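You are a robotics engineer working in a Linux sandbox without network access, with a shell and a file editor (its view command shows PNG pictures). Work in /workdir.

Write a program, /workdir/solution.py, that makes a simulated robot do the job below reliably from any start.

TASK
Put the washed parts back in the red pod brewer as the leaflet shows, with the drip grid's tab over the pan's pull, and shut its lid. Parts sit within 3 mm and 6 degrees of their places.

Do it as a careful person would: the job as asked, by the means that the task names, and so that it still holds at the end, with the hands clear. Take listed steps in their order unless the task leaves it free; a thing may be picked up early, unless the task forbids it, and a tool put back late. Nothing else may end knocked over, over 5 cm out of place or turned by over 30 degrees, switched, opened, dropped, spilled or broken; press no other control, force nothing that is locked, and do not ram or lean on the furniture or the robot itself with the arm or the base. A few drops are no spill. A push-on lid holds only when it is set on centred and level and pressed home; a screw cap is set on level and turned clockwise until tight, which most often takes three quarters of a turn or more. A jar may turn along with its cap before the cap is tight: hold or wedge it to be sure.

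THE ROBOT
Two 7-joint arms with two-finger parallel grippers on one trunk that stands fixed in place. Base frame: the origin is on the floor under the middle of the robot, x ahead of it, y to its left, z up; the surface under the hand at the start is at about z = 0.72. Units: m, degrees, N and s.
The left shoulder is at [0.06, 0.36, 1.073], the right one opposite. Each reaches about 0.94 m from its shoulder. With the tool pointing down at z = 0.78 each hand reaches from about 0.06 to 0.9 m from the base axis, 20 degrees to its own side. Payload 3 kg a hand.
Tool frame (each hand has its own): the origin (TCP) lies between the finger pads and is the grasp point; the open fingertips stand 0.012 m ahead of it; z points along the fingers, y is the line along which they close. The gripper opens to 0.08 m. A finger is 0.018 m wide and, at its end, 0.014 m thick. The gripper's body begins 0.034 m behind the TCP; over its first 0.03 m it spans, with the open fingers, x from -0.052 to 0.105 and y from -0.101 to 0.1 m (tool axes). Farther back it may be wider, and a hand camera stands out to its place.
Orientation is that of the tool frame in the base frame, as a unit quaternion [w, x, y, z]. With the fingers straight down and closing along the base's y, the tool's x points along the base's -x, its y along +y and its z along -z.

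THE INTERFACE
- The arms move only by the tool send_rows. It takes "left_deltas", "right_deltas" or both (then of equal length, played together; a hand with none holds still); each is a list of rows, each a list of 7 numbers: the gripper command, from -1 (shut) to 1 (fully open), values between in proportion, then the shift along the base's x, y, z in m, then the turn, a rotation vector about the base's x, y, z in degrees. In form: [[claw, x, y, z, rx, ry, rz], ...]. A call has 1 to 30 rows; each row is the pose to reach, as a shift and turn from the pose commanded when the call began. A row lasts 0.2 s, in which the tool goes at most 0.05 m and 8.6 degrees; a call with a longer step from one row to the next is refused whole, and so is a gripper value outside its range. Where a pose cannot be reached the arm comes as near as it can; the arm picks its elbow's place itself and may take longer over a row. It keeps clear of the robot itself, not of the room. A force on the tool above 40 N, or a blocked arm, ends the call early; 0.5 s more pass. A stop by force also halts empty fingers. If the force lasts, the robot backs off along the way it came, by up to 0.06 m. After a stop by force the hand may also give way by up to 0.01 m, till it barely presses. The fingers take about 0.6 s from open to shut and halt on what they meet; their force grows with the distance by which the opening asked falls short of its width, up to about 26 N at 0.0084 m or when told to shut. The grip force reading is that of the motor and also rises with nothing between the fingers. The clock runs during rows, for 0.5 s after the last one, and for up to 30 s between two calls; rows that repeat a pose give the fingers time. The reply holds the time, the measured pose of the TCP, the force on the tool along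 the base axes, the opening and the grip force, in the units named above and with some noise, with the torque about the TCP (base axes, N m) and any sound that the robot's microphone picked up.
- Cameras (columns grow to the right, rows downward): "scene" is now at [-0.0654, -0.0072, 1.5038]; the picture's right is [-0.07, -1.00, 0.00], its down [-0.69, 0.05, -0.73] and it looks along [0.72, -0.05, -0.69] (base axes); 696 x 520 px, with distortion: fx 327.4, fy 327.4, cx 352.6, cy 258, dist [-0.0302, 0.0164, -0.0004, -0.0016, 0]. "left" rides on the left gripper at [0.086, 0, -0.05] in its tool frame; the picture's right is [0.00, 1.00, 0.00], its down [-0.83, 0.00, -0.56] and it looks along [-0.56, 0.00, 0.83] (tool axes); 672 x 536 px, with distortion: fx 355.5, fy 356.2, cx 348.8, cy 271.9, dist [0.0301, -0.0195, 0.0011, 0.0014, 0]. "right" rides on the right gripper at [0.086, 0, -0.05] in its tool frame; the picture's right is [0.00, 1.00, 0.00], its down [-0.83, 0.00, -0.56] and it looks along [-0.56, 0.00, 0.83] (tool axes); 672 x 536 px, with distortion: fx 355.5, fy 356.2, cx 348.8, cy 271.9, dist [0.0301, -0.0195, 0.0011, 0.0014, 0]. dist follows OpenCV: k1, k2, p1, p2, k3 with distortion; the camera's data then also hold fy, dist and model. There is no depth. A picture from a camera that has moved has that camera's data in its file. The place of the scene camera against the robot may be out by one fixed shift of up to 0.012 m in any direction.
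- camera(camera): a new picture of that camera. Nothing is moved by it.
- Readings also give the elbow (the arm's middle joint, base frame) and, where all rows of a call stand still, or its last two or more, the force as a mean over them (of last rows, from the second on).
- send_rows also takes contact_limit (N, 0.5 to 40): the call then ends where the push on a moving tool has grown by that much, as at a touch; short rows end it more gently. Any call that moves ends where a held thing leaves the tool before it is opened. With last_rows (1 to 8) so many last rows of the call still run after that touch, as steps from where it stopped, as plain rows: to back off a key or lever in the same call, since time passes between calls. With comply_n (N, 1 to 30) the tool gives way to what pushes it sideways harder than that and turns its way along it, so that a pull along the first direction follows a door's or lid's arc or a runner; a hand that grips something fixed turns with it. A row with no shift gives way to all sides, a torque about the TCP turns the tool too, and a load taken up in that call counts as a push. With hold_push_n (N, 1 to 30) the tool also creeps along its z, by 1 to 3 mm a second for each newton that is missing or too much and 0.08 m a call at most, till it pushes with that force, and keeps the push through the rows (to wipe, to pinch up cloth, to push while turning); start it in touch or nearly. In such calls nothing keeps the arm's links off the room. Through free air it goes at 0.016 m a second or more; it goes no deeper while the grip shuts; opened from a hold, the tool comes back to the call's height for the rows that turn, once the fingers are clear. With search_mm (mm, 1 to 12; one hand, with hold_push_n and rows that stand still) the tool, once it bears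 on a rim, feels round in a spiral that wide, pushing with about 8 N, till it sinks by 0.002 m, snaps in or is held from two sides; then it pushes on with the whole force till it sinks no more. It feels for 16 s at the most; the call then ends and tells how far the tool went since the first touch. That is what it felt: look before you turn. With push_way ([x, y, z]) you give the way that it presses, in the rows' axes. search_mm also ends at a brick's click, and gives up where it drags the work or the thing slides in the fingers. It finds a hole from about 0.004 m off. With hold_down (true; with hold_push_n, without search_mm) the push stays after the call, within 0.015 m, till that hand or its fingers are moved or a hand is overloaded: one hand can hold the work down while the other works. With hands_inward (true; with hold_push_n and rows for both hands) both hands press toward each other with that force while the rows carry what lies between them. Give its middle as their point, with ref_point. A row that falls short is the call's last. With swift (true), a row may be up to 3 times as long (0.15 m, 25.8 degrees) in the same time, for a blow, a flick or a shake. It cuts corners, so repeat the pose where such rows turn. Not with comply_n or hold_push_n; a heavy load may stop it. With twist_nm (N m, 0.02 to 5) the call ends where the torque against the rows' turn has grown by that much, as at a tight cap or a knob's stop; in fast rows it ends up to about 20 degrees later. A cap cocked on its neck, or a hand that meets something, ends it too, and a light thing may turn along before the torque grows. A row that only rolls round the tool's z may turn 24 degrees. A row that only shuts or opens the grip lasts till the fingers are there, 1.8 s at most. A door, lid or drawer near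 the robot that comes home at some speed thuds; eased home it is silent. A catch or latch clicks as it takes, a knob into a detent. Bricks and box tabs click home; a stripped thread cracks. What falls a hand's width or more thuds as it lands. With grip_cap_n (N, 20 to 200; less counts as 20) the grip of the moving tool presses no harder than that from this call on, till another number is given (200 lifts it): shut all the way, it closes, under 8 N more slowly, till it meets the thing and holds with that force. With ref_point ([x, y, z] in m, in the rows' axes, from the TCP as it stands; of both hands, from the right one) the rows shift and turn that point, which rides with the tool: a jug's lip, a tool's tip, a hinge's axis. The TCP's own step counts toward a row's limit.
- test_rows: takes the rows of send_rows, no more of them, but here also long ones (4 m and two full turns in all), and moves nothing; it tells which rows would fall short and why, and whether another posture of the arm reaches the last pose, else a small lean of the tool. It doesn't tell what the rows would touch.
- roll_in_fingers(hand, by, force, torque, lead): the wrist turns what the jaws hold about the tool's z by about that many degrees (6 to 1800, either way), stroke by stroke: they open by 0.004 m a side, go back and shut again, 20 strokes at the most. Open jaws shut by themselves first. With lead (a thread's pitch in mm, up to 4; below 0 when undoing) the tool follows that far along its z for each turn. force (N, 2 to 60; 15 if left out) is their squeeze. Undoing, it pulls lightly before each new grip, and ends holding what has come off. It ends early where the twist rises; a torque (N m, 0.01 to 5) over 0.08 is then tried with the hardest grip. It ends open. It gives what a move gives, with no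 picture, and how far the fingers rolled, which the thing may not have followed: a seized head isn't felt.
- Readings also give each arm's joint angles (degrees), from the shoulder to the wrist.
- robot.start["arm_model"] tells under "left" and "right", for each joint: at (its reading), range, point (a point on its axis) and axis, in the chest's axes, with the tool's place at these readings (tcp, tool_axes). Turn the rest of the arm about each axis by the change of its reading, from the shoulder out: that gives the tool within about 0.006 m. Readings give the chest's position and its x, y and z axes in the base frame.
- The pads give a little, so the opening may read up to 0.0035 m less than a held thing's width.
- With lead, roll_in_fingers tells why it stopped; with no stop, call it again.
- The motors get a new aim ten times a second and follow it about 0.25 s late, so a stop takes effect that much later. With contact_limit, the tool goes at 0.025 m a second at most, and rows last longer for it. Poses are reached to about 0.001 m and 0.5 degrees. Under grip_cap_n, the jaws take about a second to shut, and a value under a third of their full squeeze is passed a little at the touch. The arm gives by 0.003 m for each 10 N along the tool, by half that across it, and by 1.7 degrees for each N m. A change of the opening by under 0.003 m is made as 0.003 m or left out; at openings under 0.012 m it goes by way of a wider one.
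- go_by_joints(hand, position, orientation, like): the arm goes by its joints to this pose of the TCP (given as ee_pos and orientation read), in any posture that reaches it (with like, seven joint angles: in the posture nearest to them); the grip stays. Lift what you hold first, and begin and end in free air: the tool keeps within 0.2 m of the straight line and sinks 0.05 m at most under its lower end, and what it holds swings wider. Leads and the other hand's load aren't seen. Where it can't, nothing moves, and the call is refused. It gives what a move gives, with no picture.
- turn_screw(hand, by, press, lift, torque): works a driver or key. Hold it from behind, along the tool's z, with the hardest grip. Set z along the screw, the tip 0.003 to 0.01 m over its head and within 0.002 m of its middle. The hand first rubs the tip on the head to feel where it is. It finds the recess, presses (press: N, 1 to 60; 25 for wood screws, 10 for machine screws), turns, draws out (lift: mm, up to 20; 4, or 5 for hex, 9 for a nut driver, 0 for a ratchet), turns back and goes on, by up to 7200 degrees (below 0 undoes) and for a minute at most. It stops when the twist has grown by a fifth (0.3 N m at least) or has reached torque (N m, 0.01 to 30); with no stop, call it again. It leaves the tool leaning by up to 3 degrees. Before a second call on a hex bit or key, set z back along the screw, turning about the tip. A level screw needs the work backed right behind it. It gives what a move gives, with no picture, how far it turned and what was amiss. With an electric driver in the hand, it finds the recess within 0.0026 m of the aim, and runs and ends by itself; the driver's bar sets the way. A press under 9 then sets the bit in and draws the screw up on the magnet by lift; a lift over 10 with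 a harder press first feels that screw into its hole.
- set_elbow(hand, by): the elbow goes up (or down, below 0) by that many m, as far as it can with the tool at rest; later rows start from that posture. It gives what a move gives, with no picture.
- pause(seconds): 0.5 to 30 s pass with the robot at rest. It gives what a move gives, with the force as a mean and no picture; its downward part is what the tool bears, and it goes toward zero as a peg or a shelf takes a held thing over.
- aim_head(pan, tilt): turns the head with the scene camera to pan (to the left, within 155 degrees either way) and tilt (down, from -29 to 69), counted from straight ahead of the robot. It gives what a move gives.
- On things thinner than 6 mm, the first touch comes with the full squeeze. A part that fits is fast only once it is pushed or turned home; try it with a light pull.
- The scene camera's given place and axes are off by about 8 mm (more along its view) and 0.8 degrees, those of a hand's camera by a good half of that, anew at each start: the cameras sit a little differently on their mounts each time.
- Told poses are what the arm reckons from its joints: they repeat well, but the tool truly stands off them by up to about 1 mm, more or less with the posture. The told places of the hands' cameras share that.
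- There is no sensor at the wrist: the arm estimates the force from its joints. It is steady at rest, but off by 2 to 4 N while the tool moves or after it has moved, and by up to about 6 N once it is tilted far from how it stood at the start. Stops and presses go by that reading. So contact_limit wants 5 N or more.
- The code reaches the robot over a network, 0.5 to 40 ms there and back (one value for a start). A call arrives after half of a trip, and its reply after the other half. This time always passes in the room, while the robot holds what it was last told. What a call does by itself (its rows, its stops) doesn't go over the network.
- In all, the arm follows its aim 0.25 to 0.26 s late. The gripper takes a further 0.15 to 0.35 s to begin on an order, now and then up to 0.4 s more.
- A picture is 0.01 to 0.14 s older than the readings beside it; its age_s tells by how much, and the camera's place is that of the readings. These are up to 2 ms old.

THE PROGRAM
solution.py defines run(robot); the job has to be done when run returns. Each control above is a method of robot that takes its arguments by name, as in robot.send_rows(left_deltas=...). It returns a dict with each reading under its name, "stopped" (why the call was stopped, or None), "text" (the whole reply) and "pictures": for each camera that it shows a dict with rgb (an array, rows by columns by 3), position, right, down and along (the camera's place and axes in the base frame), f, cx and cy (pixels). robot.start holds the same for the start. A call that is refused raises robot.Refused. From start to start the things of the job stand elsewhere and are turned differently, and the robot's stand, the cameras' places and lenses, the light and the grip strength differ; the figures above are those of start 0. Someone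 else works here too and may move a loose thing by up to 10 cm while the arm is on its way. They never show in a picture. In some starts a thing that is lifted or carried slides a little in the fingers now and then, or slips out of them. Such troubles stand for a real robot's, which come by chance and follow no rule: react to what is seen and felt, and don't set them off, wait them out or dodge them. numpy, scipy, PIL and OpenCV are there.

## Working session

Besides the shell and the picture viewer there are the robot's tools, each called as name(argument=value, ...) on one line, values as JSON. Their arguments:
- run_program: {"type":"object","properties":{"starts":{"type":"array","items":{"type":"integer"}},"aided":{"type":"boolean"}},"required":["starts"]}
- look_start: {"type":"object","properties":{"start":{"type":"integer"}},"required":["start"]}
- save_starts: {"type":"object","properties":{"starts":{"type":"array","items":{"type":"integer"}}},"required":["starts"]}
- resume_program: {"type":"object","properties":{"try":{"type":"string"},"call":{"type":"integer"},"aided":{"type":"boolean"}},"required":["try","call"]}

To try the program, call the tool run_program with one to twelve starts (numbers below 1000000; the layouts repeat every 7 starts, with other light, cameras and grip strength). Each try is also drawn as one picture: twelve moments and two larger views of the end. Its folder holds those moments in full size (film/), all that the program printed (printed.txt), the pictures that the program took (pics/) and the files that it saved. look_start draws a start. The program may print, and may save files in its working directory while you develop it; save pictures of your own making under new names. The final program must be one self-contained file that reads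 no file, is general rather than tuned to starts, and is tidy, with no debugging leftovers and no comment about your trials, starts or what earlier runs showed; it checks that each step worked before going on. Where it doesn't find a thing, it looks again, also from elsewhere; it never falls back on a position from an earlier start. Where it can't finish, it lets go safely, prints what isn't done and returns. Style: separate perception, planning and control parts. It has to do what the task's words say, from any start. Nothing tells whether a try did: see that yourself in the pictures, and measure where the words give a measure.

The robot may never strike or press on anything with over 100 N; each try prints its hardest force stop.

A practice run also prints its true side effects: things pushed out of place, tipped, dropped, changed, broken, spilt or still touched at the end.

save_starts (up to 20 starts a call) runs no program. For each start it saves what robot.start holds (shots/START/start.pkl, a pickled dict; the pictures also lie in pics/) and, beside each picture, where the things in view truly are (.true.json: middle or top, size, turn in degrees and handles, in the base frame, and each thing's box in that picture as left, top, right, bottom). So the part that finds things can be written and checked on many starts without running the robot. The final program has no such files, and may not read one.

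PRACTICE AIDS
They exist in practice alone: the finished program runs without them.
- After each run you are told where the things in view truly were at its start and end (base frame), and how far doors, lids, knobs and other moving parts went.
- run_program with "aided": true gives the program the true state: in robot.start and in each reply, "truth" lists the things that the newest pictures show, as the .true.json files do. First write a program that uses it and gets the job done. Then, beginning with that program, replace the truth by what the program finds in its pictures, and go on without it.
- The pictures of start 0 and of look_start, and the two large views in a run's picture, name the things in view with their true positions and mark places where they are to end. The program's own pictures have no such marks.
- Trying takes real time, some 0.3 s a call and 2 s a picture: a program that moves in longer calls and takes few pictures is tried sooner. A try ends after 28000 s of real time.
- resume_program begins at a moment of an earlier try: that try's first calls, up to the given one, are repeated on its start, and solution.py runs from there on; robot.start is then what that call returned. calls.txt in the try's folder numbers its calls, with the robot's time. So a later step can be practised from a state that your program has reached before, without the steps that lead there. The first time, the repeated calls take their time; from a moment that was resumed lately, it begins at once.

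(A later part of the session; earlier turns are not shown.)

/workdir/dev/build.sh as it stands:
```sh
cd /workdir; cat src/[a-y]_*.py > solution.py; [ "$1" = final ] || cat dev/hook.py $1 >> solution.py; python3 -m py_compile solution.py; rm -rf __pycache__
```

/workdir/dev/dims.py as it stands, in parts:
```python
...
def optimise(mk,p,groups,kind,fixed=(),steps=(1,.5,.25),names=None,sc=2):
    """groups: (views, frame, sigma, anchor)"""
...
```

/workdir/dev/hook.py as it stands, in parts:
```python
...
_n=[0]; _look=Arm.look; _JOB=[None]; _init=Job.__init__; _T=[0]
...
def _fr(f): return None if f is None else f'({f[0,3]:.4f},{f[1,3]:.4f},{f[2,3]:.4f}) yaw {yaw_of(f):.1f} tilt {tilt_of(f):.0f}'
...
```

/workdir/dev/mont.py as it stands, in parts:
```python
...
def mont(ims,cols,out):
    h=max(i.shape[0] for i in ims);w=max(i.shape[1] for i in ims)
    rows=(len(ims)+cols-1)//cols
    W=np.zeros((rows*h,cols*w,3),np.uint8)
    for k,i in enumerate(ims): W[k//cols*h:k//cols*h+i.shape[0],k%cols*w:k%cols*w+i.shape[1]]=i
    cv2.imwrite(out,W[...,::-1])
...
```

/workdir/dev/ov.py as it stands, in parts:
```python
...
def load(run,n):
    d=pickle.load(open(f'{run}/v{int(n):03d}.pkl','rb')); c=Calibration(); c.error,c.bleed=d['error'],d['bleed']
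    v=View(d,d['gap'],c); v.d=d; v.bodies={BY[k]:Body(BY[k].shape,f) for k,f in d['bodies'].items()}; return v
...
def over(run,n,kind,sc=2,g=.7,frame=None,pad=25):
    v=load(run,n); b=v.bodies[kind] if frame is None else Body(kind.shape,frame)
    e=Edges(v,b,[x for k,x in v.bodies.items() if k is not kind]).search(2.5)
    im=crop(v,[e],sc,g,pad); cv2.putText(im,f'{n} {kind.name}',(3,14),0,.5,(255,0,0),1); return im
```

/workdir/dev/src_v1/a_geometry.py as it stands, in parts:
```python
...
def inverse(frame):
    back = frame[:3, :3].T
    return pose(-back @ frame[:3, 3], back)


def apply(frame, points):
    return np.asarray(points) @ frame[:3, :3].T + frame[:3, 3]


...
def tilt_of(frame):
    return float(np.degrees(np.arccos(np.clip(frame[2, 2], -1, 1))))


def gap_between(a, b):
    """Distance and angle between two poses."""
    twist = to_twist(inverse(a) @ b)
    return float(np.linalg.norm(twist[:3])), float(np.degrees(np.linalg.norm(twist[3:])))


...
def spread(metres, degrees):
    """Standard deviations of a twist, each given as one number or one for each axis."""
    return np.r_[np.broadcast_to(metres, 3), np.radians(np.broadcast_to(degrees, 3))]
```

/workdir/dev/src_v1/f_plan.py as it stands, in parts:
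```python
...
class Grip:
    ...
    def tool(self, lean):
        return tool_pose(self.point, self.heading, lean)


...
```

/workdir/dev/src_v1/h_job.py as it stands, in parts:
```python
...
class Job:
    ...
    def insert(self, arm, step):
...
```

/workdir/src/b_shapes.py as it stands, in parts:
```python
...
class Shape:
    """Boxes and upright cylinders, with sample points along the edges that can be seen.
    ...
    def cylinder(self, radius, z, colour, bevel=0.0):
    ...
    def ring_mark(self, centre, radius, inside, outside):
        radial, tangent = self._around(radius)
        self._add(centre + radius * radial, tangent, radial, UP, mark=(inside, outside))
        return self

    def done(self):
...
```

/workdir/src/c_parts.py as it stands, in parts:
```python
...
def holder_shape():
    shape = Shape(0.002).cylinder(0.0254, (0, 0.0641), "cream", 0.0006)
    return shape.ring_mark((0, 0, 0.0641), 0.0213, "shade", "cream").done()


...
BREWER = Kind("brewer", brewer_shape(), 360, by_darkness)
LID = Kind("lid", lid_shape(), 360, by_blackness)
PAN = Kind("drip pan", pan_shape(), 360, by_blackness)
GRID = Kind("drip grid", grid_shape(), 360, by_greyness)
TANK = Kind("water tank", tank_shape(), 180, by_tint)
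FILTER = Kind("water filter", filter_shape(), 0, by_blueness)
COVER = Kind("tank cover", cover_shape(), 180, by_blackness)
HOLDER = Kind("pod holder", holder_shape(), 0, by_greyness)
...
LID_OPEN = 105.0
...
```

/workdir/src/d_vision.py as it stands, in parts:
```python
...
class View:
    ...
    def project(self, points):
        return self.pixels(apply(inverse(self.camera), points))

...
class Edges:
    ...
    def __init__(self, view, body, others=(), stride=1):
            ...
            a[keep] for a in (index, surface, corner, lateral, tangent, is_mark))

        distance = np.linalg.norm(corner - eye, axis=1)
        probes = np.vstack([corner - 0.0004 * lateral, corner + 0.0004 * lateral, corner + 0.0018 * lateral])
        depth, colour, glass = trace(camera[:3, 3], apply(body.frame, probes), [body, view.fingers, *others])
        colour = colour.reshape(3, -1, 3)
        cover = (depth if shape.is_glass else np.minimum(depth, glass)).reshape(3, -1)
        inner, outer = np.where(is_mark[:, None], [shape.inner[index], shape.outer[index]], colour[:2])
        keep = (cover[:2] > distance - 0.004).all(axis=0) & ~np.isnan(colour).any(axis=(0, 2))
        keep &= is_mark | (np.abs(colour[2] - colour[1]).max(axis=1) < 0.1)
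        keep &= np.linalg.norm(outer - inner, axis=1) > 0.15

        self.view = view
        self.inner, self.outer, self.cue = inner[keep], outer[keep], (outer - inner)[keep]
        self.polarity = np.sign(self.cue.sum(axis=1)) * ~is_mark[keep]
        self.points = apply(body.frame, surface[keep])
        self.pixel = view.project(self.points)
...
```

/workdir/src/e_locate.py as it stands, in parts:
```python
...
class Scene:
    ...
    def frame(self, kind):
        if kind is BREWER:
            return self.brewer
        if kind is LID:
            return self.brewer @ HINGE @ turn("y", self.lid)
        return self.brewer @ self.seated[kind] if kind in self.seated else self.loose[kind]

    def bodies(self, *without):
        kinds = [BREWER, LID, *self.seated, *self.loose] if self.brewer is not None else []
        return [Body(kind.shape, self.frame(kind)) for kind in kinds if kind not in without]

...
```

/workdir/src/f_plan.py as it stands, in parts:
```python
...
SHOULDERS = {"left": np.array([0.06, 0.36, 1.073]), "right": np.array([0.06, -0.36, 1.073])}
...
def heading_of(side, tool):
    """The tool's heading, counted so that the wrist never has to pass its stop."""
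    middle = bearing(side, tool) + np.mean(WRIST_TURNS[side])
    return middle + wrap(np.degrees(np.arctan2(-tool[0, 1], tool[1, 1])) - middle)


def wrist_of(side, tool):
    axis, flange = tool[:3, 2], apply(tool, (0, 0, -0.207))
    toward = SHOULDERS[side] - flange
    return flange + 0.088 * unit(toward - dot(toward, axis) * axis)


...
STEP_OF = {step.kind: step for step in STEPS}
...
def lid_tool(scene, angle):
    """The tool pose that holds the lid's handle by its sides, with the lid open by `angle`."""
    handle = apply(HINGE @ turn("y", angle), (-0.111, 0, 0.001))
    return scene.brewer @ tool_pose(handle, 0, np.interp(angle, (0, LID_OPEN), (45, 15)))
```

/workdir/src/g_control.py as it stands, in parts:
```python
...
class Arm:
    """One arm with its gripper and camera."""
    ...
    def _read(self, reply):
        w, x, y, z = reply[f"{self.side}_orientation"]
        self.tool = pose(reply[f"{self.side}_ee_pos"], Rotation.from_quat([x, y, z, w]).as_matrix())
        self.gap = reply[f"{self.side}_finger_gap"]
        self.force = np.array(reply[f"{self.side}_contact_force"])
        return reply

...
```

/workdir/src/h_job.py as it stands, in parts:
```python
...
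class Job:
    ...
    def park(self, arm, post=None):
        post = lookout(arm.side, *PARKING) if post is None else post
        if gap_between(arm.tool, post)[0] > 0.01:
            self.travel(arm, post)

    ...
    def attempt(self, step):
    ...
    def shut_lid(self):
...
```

```bash
cd /workdir; grep -n -A45 'PLAN tank cover' runs/013_start0/printed.txt | cut -c1-230 | head -50
cat > dev/t1.py <<'E'
import sys; sys.path.insert(0,'/workdir/dev')
from ov import *
run='/workdir/runs/013_start0'
mont([over(run,n,HOLDER,1.5,.7,pad=60) for n in (58,59,60,63,64,75)],3,'/workdir/dev/m.png')
E
python3 dev/t1.py
```

```text
71:PLAN tank cover at (0.7843,-0.2466,0.7209) yaw -72.4 tilt 0: ('tank cover', 'right', 'w 0.047 heading 18 lean 18 stop', None) 0.1s
72-[v43 t=265] follow tank cover True 0.97 [ 0.1  0.2 -0.5  0.1]
73-[v44 t=267] follow tank cover True 0.97 [-0.2  0.2  0.1  0. ]
74-gap 0.0494 0.047
75-[v45 t=283] (brewer 0.49 [-0.1  0.4  0.1]) held 0.05 0.78 0.78 hold [-0.9 -0.1 -0.4  0.2 -0.1  0.1] at [ 0.8 -0.8 24.8  0.4 -0.4  0.1] ERR [-0.1 -0.8  1.2] tilt 0.4/1
76-[v46 t=284] (brewer 0.46 [ 0.   0.  -0.1]) held 0.64 0.62 0.62 hold [-0.9 -0.1 -0.4  0.2 -0.1  0.1] at [-0.2  0.  11.9 -0.1  0.2  0.1] ERR [ 0.8 -0.2  0.2] tilt 0.0/0
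77-[v47 t=286] (brewer 0.46 [-0.1  0.3 -0. ]) held 0.69 0.46 0.46 hold [-0.9 -0.1 -0.4  0.2 -0.1  0.1] at [0.1 0.3 0.5 0.  0.  0.1] ERR [ 0.1 -0.8  0.8] tilt 0.0/0
78-stage [ 0.  0. -1.] False [-1.9 -1.1  3. ] [0.1 0.3 0.5 0.  0.  0.1]
79-tamp touch 0.47518309609884124 [-1.5 -0.9  2. ]
80-tamp 12 0.27518309609886327 [-1.9 -1.1 11.7]
81-tamp 20 0.17518309609887428 [-4.8 -1.8 19.9]
82-tamp 30 0.17518309609887428 [-8.9 -3.  29.6]
83-[v48 t=310] (brewer 0.79 [-0.1  0.4 -0.1]) placed tank cover 0.73 [-0.4 -0.1  0.6 -0.1  0.5  0. ] ERR [-0.2 -1.   0.8] tilt 0.3/0
84-   flat 0.6 [-0.3  0.4  0.1 -0.   0.  -0.1]
85-
86-PLAN pod holder at (0.7071,0.1204,0.7204) yaw -0.4 tilt 0: ('pod holder', 'left', 'w 0.051 heading -45 lean 15 stop', None) 0.4s
87-[v49 t=321] follow pod holder True 1.00 [-0.2  0.2  0.  -0.2]
88-[v50 t=323] follow pod holder True 1.00 [-0.1 -0.1  0.1  0.1]
89-gap 0.0495 0.051
90-[v51 t=340] (brewer 0.86 [-0.   0.7 -0.3]) held 0.45 0.61 0.97 hold [-10.8   0.3   0.9  -0.5   7.   -0.1] at [ 1.6 -0.4 71.   0.8  7.2  0.5] ERR [6.7 1.8 2.3] tilt 7.1/0
91-TROUBLE pod holder the pod holder has turned too far in the fingers
92-[v52 t=347] (brewer 0.06 [-0.1 -0.1  0.3]) held 0.0 0.0 0.0 hold [-10.8   0.3   0.9  -0.5   7.   -0.1] at [ 101.2  251.5 -127.1    0.2    0.1  -15.1] ERR [ 6.8 -0.2  3.1] tilt 0.0/7
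93-
94-PLAN pod holder at (0.7044,0.2528,0.7205) yaw 0.0 tilt 0: ('pod holder', 'left', 'w 0.051 heading 0 lean 15 stop', None) 0.4s
95-[v53 t=356] follow pod holder True 1.00 [-0.6  0.   0.  -0.1]
96-[v54 t=358] follow pod holder True 1.00 [-0.7 -0.  -0.  -0. ]
97-gap 0.0491 0.051
98-[v55 t=374] (brewer 0.78 [ 0.  -0.2 -0. ]) held 0.33 0.6 0.97 hold [-8.9  0.3  0.4 -0.4  6.   0.1] at [ 2.3  0.3 72.2  0.6  6.4  0.1] ERR [5.9 1.6 3.5] tilt 6.3/0
99-TROUBLE pod holder the pod holder has turned too far in the fingers
100-[v56 t=381] (brewer 0.04 [-0.1 -0.2  0.3]) held 0.0 0.0 1.0 hold [-0.8  0.8  1.6  0.1  0.6 -0.2] at [  99.5  251.2 -131.    -1.    -5.4  -14.2] ERR [ 1.3  0.2 -0.1] tilt 5.5/6
101-
102-PLAN pod holder at (0.7045,0.2526,0.7205) yaw 0.0 tilt 0: ('pod holder', 'left', 'w 0.051 heading -0 lean 15 stop', None) 0.4s
103-[v57 t=391] follow pod holder True 1.00 [-1.2 -0.2  0.  -0.2]
104-[v58 t=393] follow pod holder True 1.00 [-0.   0.  -0.  -0.1]
105-gap 0.049 0.051
106-[v59 t=409] (brewer 0.76 [0.  0.2 0. ]) held 0.38 0.61 0.97 hold [-9.4  0.3  0.5 -0.4  7.  -0.1] at [ 3.4 -0.6 71.5  0.   6.6  0.1] ERR [6.1 1.7 2.8] tilt 6.5/1
107-TROUBLE pod holder the pod holder has turned too far in the fingers
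108-[v60 t=416] (brewer 0.04 [-0.2 -0.2  0.3]) held 0.0 0.0 0.91 hold [-3.7  0.5  2.8  0.   1.6 -0.4] at [ 101.7  250.8 -130.9   -1.    -5.5  -14.2] ERR [ 4.6 -0.5 -1.1] tilt 5.6/7
109-
110-PLAN pod holder at (0.7045,0.2528,0.7205) yaw 0.0 tilt 0: ('pod holder', 'left', 'w 0.051 heading -0 lean 15 stop', None) 0.5s
111-[v61 t=426] follow pod holder True 1.00 [-3.6  0.  -0.1 -0.2]
112-[v62 t=428] follow pod holder True 1.00 [-0.1  0.   0.1 -0.1]
113-gap 0.049 0.051
114-[v63 t=444] (brewer 0.77 [-0.1  0.  -0.2]) held 0.25 0.6 0.97 hold [-9.2  0.3  1.2 -0.3  6.4  0.3] at [ 2.9  1.2 71.2  0.6  6.5  0.1] ERR [6.1 1.9 2.3] tilt 6.4/0
115-TROUBLE pod holder the pod holder has turned too far in the fingers
116-[v64 t=451] (brewer 0.04 [-0.2 -0.3  0.3]) held 0.0 0.0 1.0 hold [-1.9  0.7  2.8  0.1  1.6 -0.1] at [  99.4  250.7 -131.2   -1.1   -4.7  -14.4] ERR [ 1.9 -0.  -0.5] tilt 4.9/7
```

View /workdir/dev/m.png

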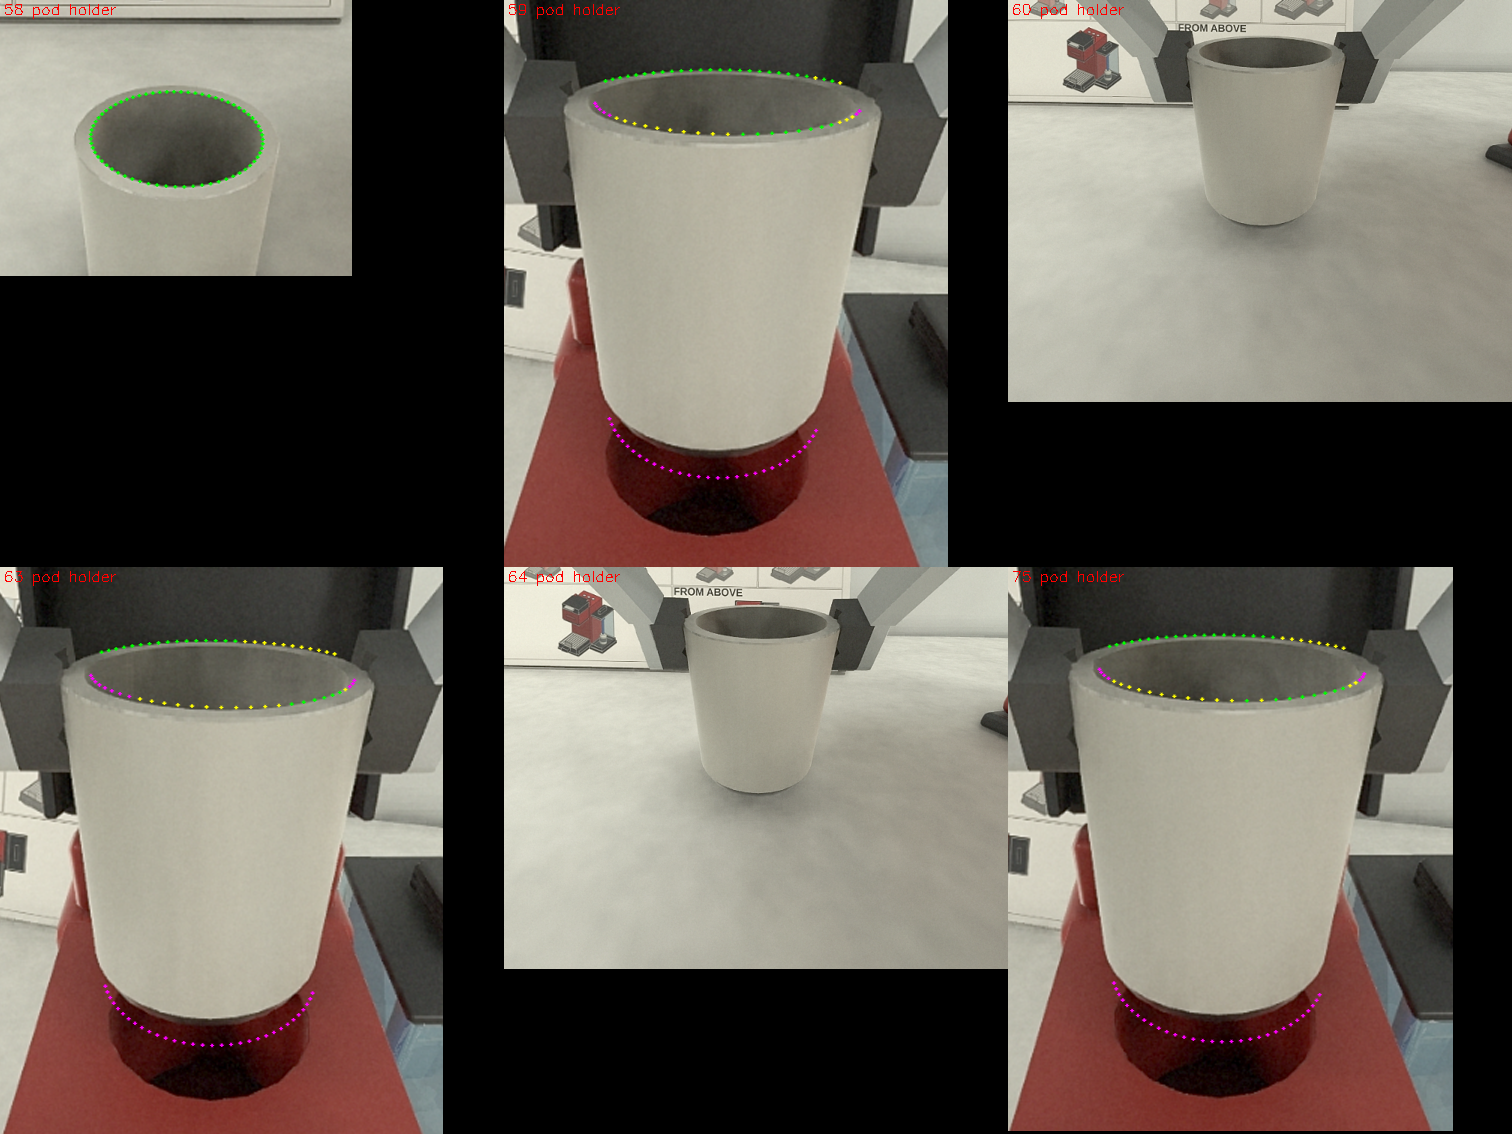

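```bash
cd /workdir && cat > dev/t1.py <<'E'
import sys; sys.path.insert(0,'/workdir/dev')
from ov import *
run='/workdir/runs/013_start0'
ims=[]
for n in (49,50,57,60):
    v=load(run,n); b=v.bodies[HOLDER]; p=v.project(apply(b.frame,(0,0,.03))).astype(int)
    im=(v.rgb*255).astype(np.uint8)[max(p[1]-110,0):p[1]+110,p[0]-90:p[0]+90][::-1,::-1]
    ims.append(cv2.resize(im,None,fx=3,fy=3,interpolation=cv2.INTER_CUBIC))
mont(ims,4,'/workdir/dev/m.png')
E
python3 dev/t1.py
```

```text
(no output)
```

View /workdir/dev/m.png

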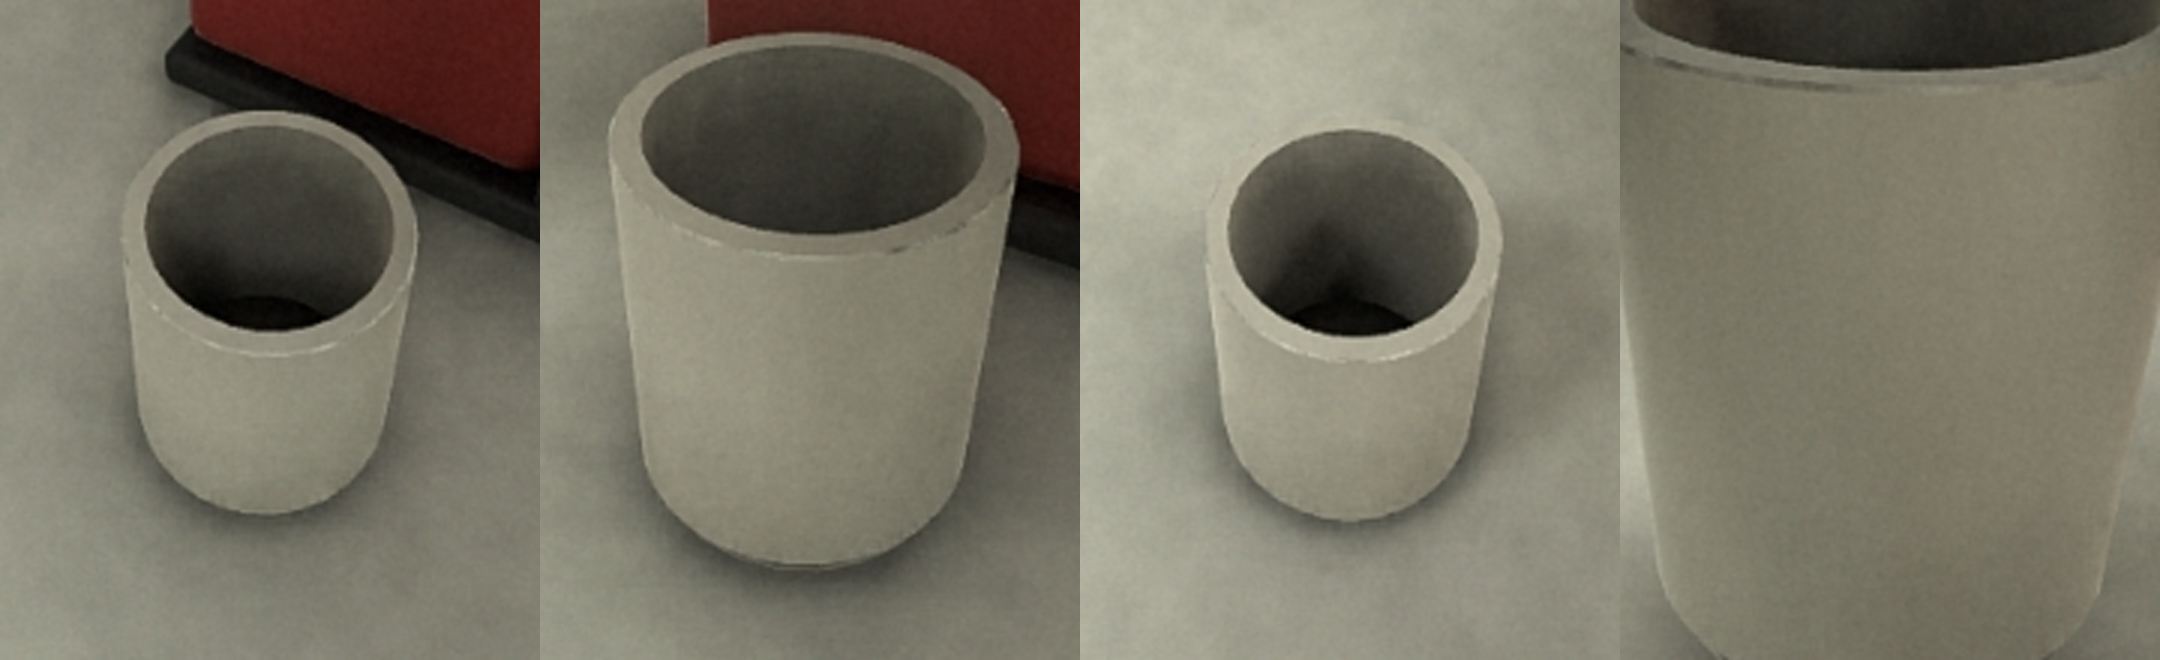

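```bash
cd /workdir && cat > dev/t1.py <<'E'
import sys; sys.path.insert(0,'/workdir/dev')
from dims import *
run='/workdir/runs/013_start0'
V={n:load(run,n) for n in (49,50,51,55,59,63,67,75)}
def mk(p):
    R,z0,b,r,ri,top,b0=p
    s=Shape(0.002).cylinder(R,(z0,top),'cream',b).cylinder(r,(0,z0),'shade',b0)
    return s.ring_mark((0,0,top),ri,'shade','cream').done()
fr=V[50].bodies[HOLDER].frame.copy(); fr[2,3]=.7203
G=[([V[49],V[50]],fr,spread((.003,.003,.00003),(.01,.01,.01)),None)]
for n in (51,55,59,63,67,75): G.append(([V[n]],V[n].bodies[HOLDER].frame,spread((.001,.0003,.0003),(.3,.3,.1)),V[n].tool))
p,ims=optimise(mk,[25.4,8,.6,20,21.3,64.1,.5],G,HOLDER,steps=(1,.5,.25,.1),fixed=(5,),sc=1.5)
mont(ims,4,'/workdir/dev/m.png')
E
python3 dev/t1.py
```

```text
0.5039089949632033
[25.4  8.   0.6 20.  21.3 64.1  0.5] 0.5039089949632033
[25.4  8.   0.6 20.  21.3 64.1  0.5] 0.5039089949632033
[25.4  8.   0.6 20.  21.3 64.1  0.5] 0.5039089949632033
[25.4  7.9  0.7 19.9 21.3 64.1  0.3] 0.4734766706273873
[ 0.13 -0.06  0.01 -0.   -0.   -0.  ] [1.0, 1.0]
[ 0.02  0.83 -0.02 -0.04 -0.13 -0.01] [0.91]
[ 0.37  0.83 -0.2  -0.04 -0.13 -0.01] [0.91]
[ 0.18  0.67 -0.16 -0.18 -0.09 -0.04] [0.93]
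[ 0.11  0.83 -0.27 -0.03 -0.13 -0.01] [0.9]
[-0.04  0.77 -0.23 -0.08 -0.14 -0.02] [0.88]
[ 0.25  0.84 -0.23 -0.03 -0.08 -0.01] [0.89]
```

View /workdir/dev/m.png

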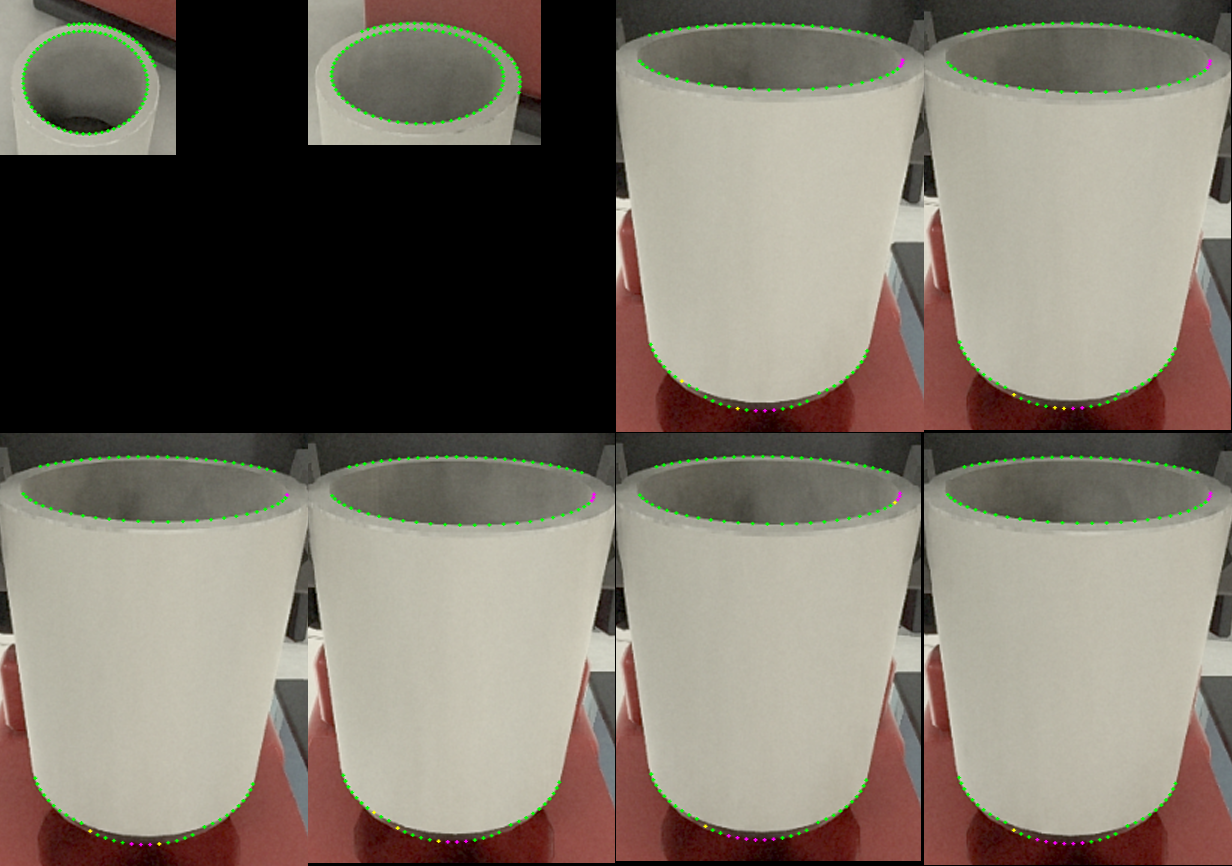

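```bash
cd /workdir && python3 - <<'E'
s=open('src/c_parts.py').read()
s=s.replace('''Shape(0.002).cylinder(0.0254, (0, 0.0641), "cream", 0.0006)''','''Shape(0.002).cylinder(0.0254, (0.008, 0.0641), "cream", 0.0006).cylinder(0.020, (0, 0.008), "shade")''')
open('src/c_parts.py','w').write(s)
s=open('src/d_vision.py').read()
s=s.replace("distance - 0.004).all(axis=0)","distance - 0.004 - shape.radius[index] / 4).all(axis=0)")
open('src/d_vision.py','w').write(s)
E
cat > dev/mkresume.py <<'E'
"""python3 dev/mkresume.py RUN N 'code' -> dev/x.py : restores the state saved with view N, prints the call number of that view"""
import sys,pickle,glob,re
run,n,code=sys.argv[1],int(sys.argv[2]),sys.argv[3]
D=[pickle.load(open(f,'rb')) for f in sorted(glob.glob(run+'/v*.pkl'))]
d=D[n-1]; cal={x['side']:(x['error'].tolist(),float(x['bleed'])) for x in D[:max(n,12)]}
open('/workdir/dev/x.py','w').write(f'''
def run(robot):
    J=Job(robot); S=J.scene; BY={{k.name:k for k in (BREWER,PAN,GRID,TANK,FILTER,COVER,HOLDER,LID)}}
    for s,(e,b) in {cal!r}.items(): J.arms[s].calibration.error,J.arms[s].calibration.bleed=np.array(e),b
    B={ {k:v.tolist() for k,v in d['bodies'].items()}!r}; S.table={float(d['table'])}; S.brewer=np.array(B.pop('brewer')); B.pop('lid')
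    for k,f in B.items():
        if k in {d['seated']!r}: S.seated[BY[k]]=inverse(S.brewer)@np.array(f)
        else: S.loose[BY[k]]=np.array(f)
'''+''.join('    '+l+'\n' for l in code.split('\n')))
L=[l for l in open(run+'/calls.txt') if 'camera' in l]
print(L[n-1])
E
head -5 runs/013_start0/calls.txt; python3 dev/mkresume.py runs/013_start0 48 'J.attempt(STEP_OF[HOLDER])
J.shut_lid()
for a in J.arms.values(): J.park(a)'; bash dev/build.sh dev/x.py; python3 dev/t1.py | tail -8
```

```text
1 1.1 s send_rows
2 2.2 s send_rows
3 5.6 s send_rows
4 7.0 s send_rows
5 8.3 s send_rows
176 310.0 s camera

[25.4   8.35  0.5  19.75 21.3  64.1   0.  ] 0.4461587280847052
[ 0.1  -0.06  0.01 -0.   -0.   -0.  ] [1.0, 1.0]
[-0.25  0.88  0.   -0.04 -0.06 -0.01] [0.89]
[ 0.1   0.93 -0.18 -0.02 -0.05 -0.  ] [0.92]
[-0.09  0.76 -0.14 -0.15 -0.02 -0.04] [0.91]
[-0.09  0.94 -0.26  0.   -0.07  0.  ] [0.9]
[-0.24  0.89 -0.22 -0.05 -0.08 -0.01] [0.9]
[ 0.02  0.95 -0.21  0.01 -0.01  0.  ] [0.91]
```

resume_program(try="013_start0", call=176, aided=true)

```text
start 0: the program crashed; ended at 372 s after 35 calls; force stops 0; side effects: none; picture: runs/014_start0/film.png
truly, at the start (base frame, m): red pod brewer middle [0.713, -0.042, 0.833], turned -75.0 degrees; pod holder middle [0.706, 0.12, 0.752], turned -86.0 degrees; slim water tank middle [0.731, -0.411, 0.8], turned -80.0 degrees; water filter middle [0.627, -0.216, 0.793], turned -94.0 degrees; tank cover middle [0.784, -0.245, 0.733], turned 18.0 degrees; black drip pan middle [0.634, 0.218, 0.733], turned -91.0 degrees; drip grid middle [0.854, 0.172, 0.73], turned -89.0 degrees; red pod brewer lid middle [0.733, 0.0, 0.992], turned to 105.0 degrees (shut 0.0, open 105.0)
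truly, at the end (base frame, m): red pod brewer middle [0.713, -0.042, 0.833], turned -75.0 degrees; pod holder middle [0.671, -0.015, 0.9], turned -28.0 degrees; slim water tank middle [0.767, -0.089, 0.812], turned -75.0 degrees; water filter middle [0.768, -0.089, 0.809], turned -34.0 degrees; tank cover middle [0.767, -0.088, 0.898], turned 105.0 degrees; black drip pan middle [0.64, -0.024, 0.745], turned -75.0 degrees; drip grid middle [0.652, -0.021, 0.762], turned -76.0 degrees; red pod brewer lid middle [0.733, 0.0, 0.992], turned to 105.0 degrees (shut 0.0, open 105.0)
truly, parts that move: red pod brewer lid turns from 0 (shut) to 105 (open) degrees: 105 at the start, 105 to 105 on the way, 105 at the end

PLAN pod holder at (0.7071,0.1204,0.7204) yaw -0.4 tilt 0: ('pod holder', 'left', 'w 0.051 heading -45 lean 15 stop', None) 0.4s
[v1 t=321] follow pod holder True 1.00 [-0.1  0.   0.  -0.3]
[v2 t=323] follow pod holder True 1.00 [-0.4  0.2  0.1 -0.1]
gap 0.0496 0.051
[v3 t=340] (brewer 0.84 [-0.   1.1 -0.4]) held 0.38 0.9 0.9 hold [-0.1  0.9  0.   0.3  0.1 -0.3] at [-0.6 -0.5 69.5 -0.1  0.2  0.2] ERR [-0.3  0.8  0.9] tilt 0.0/0
[v4 t=341] (brewer 0.82 [-0.  -0.1 -0. ]) held 0.85 0.85 0.85 hold [-0.1  0.9  0.   0.3  0.1 -0.3] at [-0.2 -0.5 56.8 -0.2  0.2  0.3] ERR [ 0.1 -0.2  0.2] tilt 0.0/0
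[v5 t=345] (brewer 0.8 [0.2 0.1 0.3]) held 0.81 0.81 0.81 hold [-0.1  0.9  0.   0.3  0.1 -0.3] at [ 0.6  0.2  8.2 -0.2  0.2  0.3] ERR [-0.1  0.8  0.9] tilt 0.0/0
stage [0. 0. 8.] False [0.  1.6 1.2] [ 0.8  0.3  8.5 -0.1  0.2  0.3]
tamp touch -0.7654656662601234 [0.3 2.4 4. ]
tamp 12 -1.0654656662600903 [-0.9  4.3 11.7]
tamp 20 -1.2654656662600683 [-0.9  4.  20.6]
tamp 30 -1.3654656662600573 [-1.5  5.4 29.8]
[v6 t=367] (brewer 0.74 [-0.2 -0.2 -0.2]) placed pod holder 1.0 [0.5 0.6 0.1 0.  0.1 0. ] ERR [-0.5 -0.3  0.7] tilt 0.1/0
   flat 1.0 [ 0.7  0.5  0.1 -0.   0.  -0. ]
Traceback (most recent call last):
  File "solution.py", line 1524, in run
    J.shut_lid()
    ~~~~~~~~~~^^
  File "solution.py", line 1417, in shut_lid
    self.travel(arm, backed(tool, 0.04))
    ~~~~~~~~~~~^^^^^^^^^^^^^^^^^^^^^^^^^
  File "solution.py", line 1188, in travel
    arm.move(waypoint, 0.7 if arm.load else 1.0)
    ~~~~~~~~^^^^^^^^^^^^^^^^^^^^^^^^^^^^^^^^^^^^
  File "solution.py", line 1130, in move
    raise Trouble(f"the {self.side} arm fell short")
<run_path>.Trouble: the left arm fell short
```

```bash
cd /workdir && cat >> dev/hook.py <<'E'
_snd=Arm._send
def _newsend(self,poses,**k):
    r=_snd(self,poses,**k); d,a=gap_between(self.tool,poses[-1])
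    if not r and not k and (d>.003 or a>1.5): _bi.print(f'<<short {self.side} {d*1e3:.0f} mm {a:.1f} deg goal',_fr(poses[-1]),f'heading {heading_of(self.side,poses[-1]):.0f} stretch {np.linalg.norm(wrist_of(self.side,poses[-1])-SHOULDERS[self.side]):.3f}',_LAST[0].get(self.side+'_joint angles'),'>>')
    return r
Arm._send=_newsend
E
sed -i 's/^_TR={}/_TR={}; _LAST=[None]/; s/^    _T\[0\]=reply\[.time_s.\]/    _T[0]=reply["time_s"]; _LAST[0]=reply/' dev/hook.py
tail -12 runs/014_start0/calls.txt; python3 - <<'E'
import pickle
s=pickle.load(open('/workdir/shots/0/start.pkl','rb'))
for j in s['arm_model']['left']['joints'] if 'joints' in s['arm_model']['left'] else s['arm_model']['left']: print(j)
print(s.keys())
E
python3 - <<'E'
import re
s=open('/workdir/dev/x.py').read()
s=s.replace("J.attempt(STEP_OF[HOLDER])","del S.loose[HOLDER]; S.seated[HOLDER]=STEP_OF[HOLDER].place")
open('/workdir/dev/x.py','w').write(s)
E
bash dev/build.sh dev/x.py
```

```text
200 356.6 s send_rows
201 359.1 s send_rows
202 361.6 s send_rows
203 362.9 s send_rows
204 364.2 s send_rows
205 365.5 s send_rows
206 367.2 s send_rows
207 367.2 s camera
208 369.1 s send_rows
209 370.1 s send_rows
210 370.8 s send_rows
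211 371.6 s send_rows
at
range
point
axis
slides
tcp
tool_axes
dict_keys(['stopped', 'text', 'time_s', 'left_ee_pos', 'left_orientation', 'left_contact_force', 'left_wrist_torque', 'left_finger_gap', 'left_gripper_force', 'left_joint angles', 'left_elbow', 'right_ee_pos', 'right_orientation', 'right_contact_force', 'right_wrist_torque', 'right_finger_gap', 'right_gripper_force', 'right_joint angles', 'right_elbow', 'chest position', 'chest axes', 'head pan, tilt', 'pictures', 'arm_model'])
```

resume_program(try="014_start0", call=207, aided=true)

```text
start 0: the program crashed; ended at 371 s after 4 calls; force stops 0; side effects: none; picture: runs/015_start0/film.png
truly, at the start (base frame, m): red pod brewer middle [0.713, -0.042, 0.833], turned -75.0 degrees; pod holder middle [0.706, 0.12, 0.752], turned -86.0 degrees; slim water tank middle [0.731, -0.411, 0.8], turned -80.0 degrees; water filter middle [0.627, -0.216, 0.793], turned -94.0 degrees; tank cover middle [0.784, -0.245, 0.733], turned 18.0 degrees; black drip pan middle [0.634, 0.218, 0.733], turned -91.0 degrees; drip grid middle [0.854, 0.172, 0.73], turned -89.0 degrees; red pod brewer lid middle [0.733, 0.0, 0.992], turned to 105.0 degrees (shut 0.0, open 105.0)
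truly, at the end (base frame, m): red pod brewer middle [0.713, -0.042, 0.833], turned -75.0 degrees; pod holder middle [0.671, -0.015, 0.9], turned -28.0 degrees; slim water tank middle [0.767, -0.089, 0.812], turned -75.0 degrees; water filter middle [0.768, -0.089, 0.809], turned -34.0 degrees; tank cover middle [0.767, -0.088, 0.898], turned 105.0 degrees; black drip pan middle [0.64, -0.024, 0.745], turned -75.0 degrees; drip grid middle [0.652, -0.021, 0.762], turned -76.0 degrees; red pod brewer lid middle [0.733, 0.0, 0.992], turned to 105.0 degrees (shut 0.0, open 105.0)
truly, parts that move: red pod brewer lid turns from 0 (shut) to 105 (open) degrees: 105 at the start, 105 to 105 on the way, 105 at the end
<<short left 53 mm 0.8 deg goal (0.7392,0.0007,1.0853) yaw -165.4 tilt 165 heading 15 stretch 0.672 [163.7, -62.6, -91.8, 78.5, -77.5, 89.5, 77.0] >>
<<short left 48 mm 0.9 deg goal (0.7392,0.0007,1.0853) yaw -165.4 tilt 165 heading 15 stretch 0.672 [163.9, -64.8, -89.8, 77.6, -80.1, 91.1, 76.6] >>
<<short left 46 mm 0.8 deg goal (0.7392,0.0007,1.0853) yaw -165.4 tilt 165 heading 15 stretch 0.672 [163.9, -64.8, -90.0, 77.3, -80.1, 91.1, 76.3] >>
Traceback (most recent call last):
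  File "solution.py", line 1530, in run
    J.shut_lid()
    ~~~~~~~~~~^^
  File "solution.py", line 1417, in shut_lid
    self.travel(arm, backed(tool, 0.04))
    ~~~~~~~~~~~^^^^^^^^^^^^^^^^^^^^^^^^^
  File "solution.py", line 1188, in travel
    arm.move(waypoint, 0.7 if arm.load else 1.0)
    ~~~~~~~~^^^^^^^^^^^^^^^^^^^^^^^^^^^^^^^^^^^^
  File "solution.py", line 1130, in move
    raise Trouble(f"the {self.side} arm fell short")
<run_path>.Trouble: the left arm fell short
```

```bash
cd /workdir && python3 - <<'E'
import pickle,numpy as np
s=pickle.load(open('/workdir/shots/0/start.pkl','rb'))
for side in ('left','right'):
  for k,v in s['arm_model'][side].items(): print(side,k,v)
E
```

```text
left at [12.33, 12.52, 5.43, 92.61, -1.22, 74.92, 17.94]
left range [[-164.0, 164.0], [-99.0, 99.0], [-164.0, 164.0], [6.0, 174.0], [-164.0, 164.0], [-33.0, 179.0], [-209.0, 119.0]]
left point [[0.06, 0.36, 0.0], [0.06, 0.36, 0.0], [0.1269, 0.3454, 0.3085], [0.2036, 0.3206, 0.2907], [0.5773, 0.2014, 0.2705], [0.5773, 0.2014, 0.2705], [0.661, 0.1743, 0.1635]]
left axis [[0.0, 0.0, -1.0], [0.2136, 0.9769, 0.0], [-0.2118, 0.0463, -0.9762], [0.3029, 0.9528, -0.0205], [-0.9186, 0.2976, 0.26], [0.3082, 0.9513, 0.0], [-0.0001, 0.0, 1.0]]
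left slides [False, False, False, False, False, False, False]
left tcp [0.661, 0.1743, 0.0635]
left tool_axes [[-1.0, 0.0002, -0.0001], [0.0002, 1.0, 0.0], [0.0001, 0.0, -1.0]]
right at [2.46, -9.48, 4.56, 129.36, 0.89, 60.06, 6.47]
right range [[-164.0, 164.0], [-99.0, 99.0], [-164.0, 164.0], [6.0, 174.0], [-164.0, 164.0], [-33.0, 179.0], [-209.0, 119.0]]
right point [[0.06, -0.36, 0.0], [0.06, -0.36, 0.0], [0.008, -0.3622, 0.3117], [0.0888, -0.3522, 0.3252], [0.4602, -0.3085, 0.2053], [0.4602, -0.3085, 0.2053], [0.5477, -0.2985, 0.0984]]
right axis [[0.0, 0.0, 1.0], [-0.0428, 0.9991, 0.0], [-0.1646, -0.0071, 0.9863], [-0.121, 0.9926, -0.0131], [0.8613, 0.0984, -0.4985], [-0.1133, 0.9936, 0.0003], [0.0006, 0.0004, -1.0]]
right slides [False, False, False, False, False, False, False]
right tcp [0.5478, -0.2984, -0.0016]
right tool_axes [[-1.0, -0.0006, -0.0006], [-0.0006, 1.0, 0.0004], [0.0006, 0.0004, -1.0]]
```

```bash
cd /workdir && python3 - <<'E'
s=open('/workdir/dev/hook.py').read()
s=s.replace('''    r=_snd(self,poses,**k); d,a=gap_between(self.tool,poses[-1])
''','''    r=_snd(self,poses,**k); d,a=gap_between(self.tool,poses[-1])
    open('joints.txt','a').write(f"{_T[0]:.0f} v{_n[0]} {self.side} {np.round(self.tool[:3,3],3)} h {heading_of(self.side,self.tool):.0f} lean {180-tilt_of(self.tool):.0f} {_LAST[0][self.side+'_joint angles']} {_LAST[0][self.side+'_elbow']} {self.force}\\n")
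''')
open('/workdir/dev/hook.py','w').write(s)
s=open('/workdir/dev/x.py').read()
s=s.replace("    J.shut_lid()",'''    a=J.arms['left']
    def show(t): print(t,_T[0],_LAST[0]['left_joint angles'],_LAST[0]['left_elbow'],np.round(a.tool[:3,3],3),_LAST[0]['right_joint angles'],_LAST[0]['right_elbow'])
    show('start')
    a._read(robot.set_elbow(hand='left',by=0.3)); show('elbow'); print(_LAST[0]['text'][:300])
    J.park(a); show('park')
    x,y,z,w=Rotation.from_matrix(a.tool[:3,:3]).as_quat()
    a._read(robot.go_by_joints(hand='left',position=a.tool[:3,3].tolist(),orientation=[w,x,y,z],like=[0,-25,0,130,0,70,-30])); show('joints'); print(_LAST[0]['text'][:300])
    J.shut_lid(); show('end')''')
open('/workdir/dev/x.py','w').write(s)
s=open('/workdir/src/f_plan.py').read()
s=s.replace("np.interp(angle, (0, LID_OPEN), (45, 15))","40")
open('/workdir/src/f_plan.py','w').write(s)
E
bash dev/build.sh dev/x.py
```

```text
(no output)
```

resume_program(try="014_start0", call=207, aided=true)

```text
start 0: the program ran to its end; ended at 426 s after 29 calls; force stops 0; side effects: none; picture: runs/016_start0/film.png
truly, at the start (base frame, m): red pod brewer middle [0.713, -0.042, 0.833], turned -75.0 degrees; pod holder middle [0.706, 0.12, 0.752], turned -86.0 degrees; slim water tank middle [0.731, -0.411, 0.8], turned -80.0 degrees; water filter middle [0.627, -0.216, 0.793], turned -94.0 degrees; tank cover middle [0.784, -0.245, 0.733], turned 18.0 degrees; black drip pan middle [0.634, 0.218, 0.733], turned -91.0 degrees; drip grid middle [0.854, 0.172, 0.73], turned -89.0 degrees; red pod brewer lid middle [0.733, 0.0, 0.992], turned to 105.0 degrees (shut 0.0, open 105.0)
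truly, at the end (base frame, m): red pod brewer middle [0.71, -0.044, 0.833], turned -75.0 degrees; slim water tank middle [0.764, -0.09, 0.812], turned -75.0 degrees; water filter middle [0.765, -0.091, 0.809], turned -34.0 degrees; tank cover middle [0.764, -0.09, 0.898], turned 105.0 degrees; black drip pan middle [0.637, -0.026, 0.745], turned -75.0 degrees; drip grid middle [0.65, -0.022, 0.762], turned -76.0 degrees
truly, parts that move: red pod brewer lid turns from 0 (shut) to 105 (open) degrees: 105 at the start, -0 to 105 on the way, -0 at the end
start 367.2 [162.0, -59.1, -103.8, 89.5, -73.7, 75.3, 82.7] [0.352, 0.3711, 1.2179] [ 0.67 -0.02  0.99] [11.8, -31.3, -16.3, 146.9, -9.5, 63.4, -28.3] [-0.0289, -0.402, 1.3841]
elbow 368.1 [163.7, -54.3, -109.0, 89.8, -68.3, 71.2, 81.6] [0.3431, 0.3621, 1.236] [ 0.67 -0.02  0.99] [11.8, -31.3, -16.3, 146.9, -9.5, 63.4, -28.3] [-0.0289, -0.402, 1.3841]
time_s: 368.1
left_ee_pos: [0.668, -0.0169, 0.9881]
left_orientation: [0.133, -0.127, 0.983, 0.01]
left_contact_force: [2.5, 2.7, 0.3]
left_wrist_torque: [-0.08, 0.14, -0.02]
left_finger_gap: 0.0596
left_gripper_force: 0.0
left_joint angles: [163.7, -54.3, -109.0, 89.8, -68.3, 71.2, 81.6]
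left_elbow
park 372.8 [73.6, -72.8, -58.4, 141.3, -54.6, 94.9, 11.4] [0.0459, 0.6571, 1.2079] [0.44 0.4  1.08] [11.8, -31.2, -16.3, 146.9, -9.5, 63.4, -28.3] [-0.0289, -0.402, 1.3841]
joints 376.0 [-16.1, -29.9, 9.4, 146.6, 5.0, 63.4, -40.3] [-0.02, 0.3229, 1.3879] [0.44 0.4  1.08] [11.8, -31.3, -16.3, 146.9, -9.5, 63.4, -28.3] [-0.0289, -0.402, 1.3841]
time_s: 376.0
left_ee_pos: [0.4406, 0.4, 1.0794]
left_orientation: [-0.003, 0.259, 0.966, 0.001]
left_contact_force: [0.2, 1.2, 1.5]
left_wrist_torque: [-0.05, 0.07, 0.12]
left_finger_gap: 0.0596
left_gripper_force: 0.1
left_joint angles: [-16.1, -29.9, 9.4, 146.6, 5.0, 63.4, -40.3]
left_elbow: [-0.
[v1 t=382] met False
lid gap 0.0438 [0.5 4.8 0.9]
[v2 t=387] lid 90 False [ 4.3  5.2 -4.4] 0.0439 [-0.3  0.6  1.2  0.  -0.3  0. ]
lid 70 False [ 6.6  4.5 -2.4] 0.0439 [-1.1  0.2  1.2 -0.2 -0.2 -0.2]
lid 45 False [ 7.5  5.  -1.9] 0.0439 [-1.   0.  -1.2 -0.1  0.  -0. ]
lid 20 False [4.6 3.3 4.6] 0.0439 [-1.9 -0.8 -2.4 -0.3 -0.6 -0.1]
lid 10 False [3.2 1.9 5.1] 0.0439 [ 1.7 -0.6 -0.9 -0.3  0.5 -0.1]
lid 5 False [ 2.1 -1.1  4.4] 0.0439 [ 2.3 -0.3 -0.2  0.   0.3 -0. ]
lid 2 False [-2.3  1.2  8.3] 0.0439 [ 0.1 -0.2 -2.3 -0.   0.   0.1]
lid 0 False [-8.4  4.  18.3] 0.0439 [-2.5 -0.2 -5.2 -0.   0.   0.1]
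[v3 t=405] lid press 10 [-4.9  3.6 10.7] [-0.9 -0.   5.6]
lid press 20 [-6.7  5.7 21.1] [-0.8 -0.2  5.8]
lid press 30 [-7.2  7.8 30. ] [-0.8 -0.2  5.7]
<<short left 15 mm 0.8 deg goal (0.5812,-0.0404,0.9842) yaw -165.3 tilt 140 heading 15 stretch 0.502 [13.1, 22.5, 31.5, 113.0, -70.6, 45.4, 106.3] >>
[v4 t=417] [v5 t=422] end 421.9 [-49.0, 40.1, 77.5, 120.9, -35.4, 30.1, -20.2] [0.263, 0.4709, 1.303] [0.62 0.07 1.02] [11.8, -31.3, -16.3, 146.9, -9.5, 63.4, -28.3] [-0.0291, -0.4019, 1.384]
```

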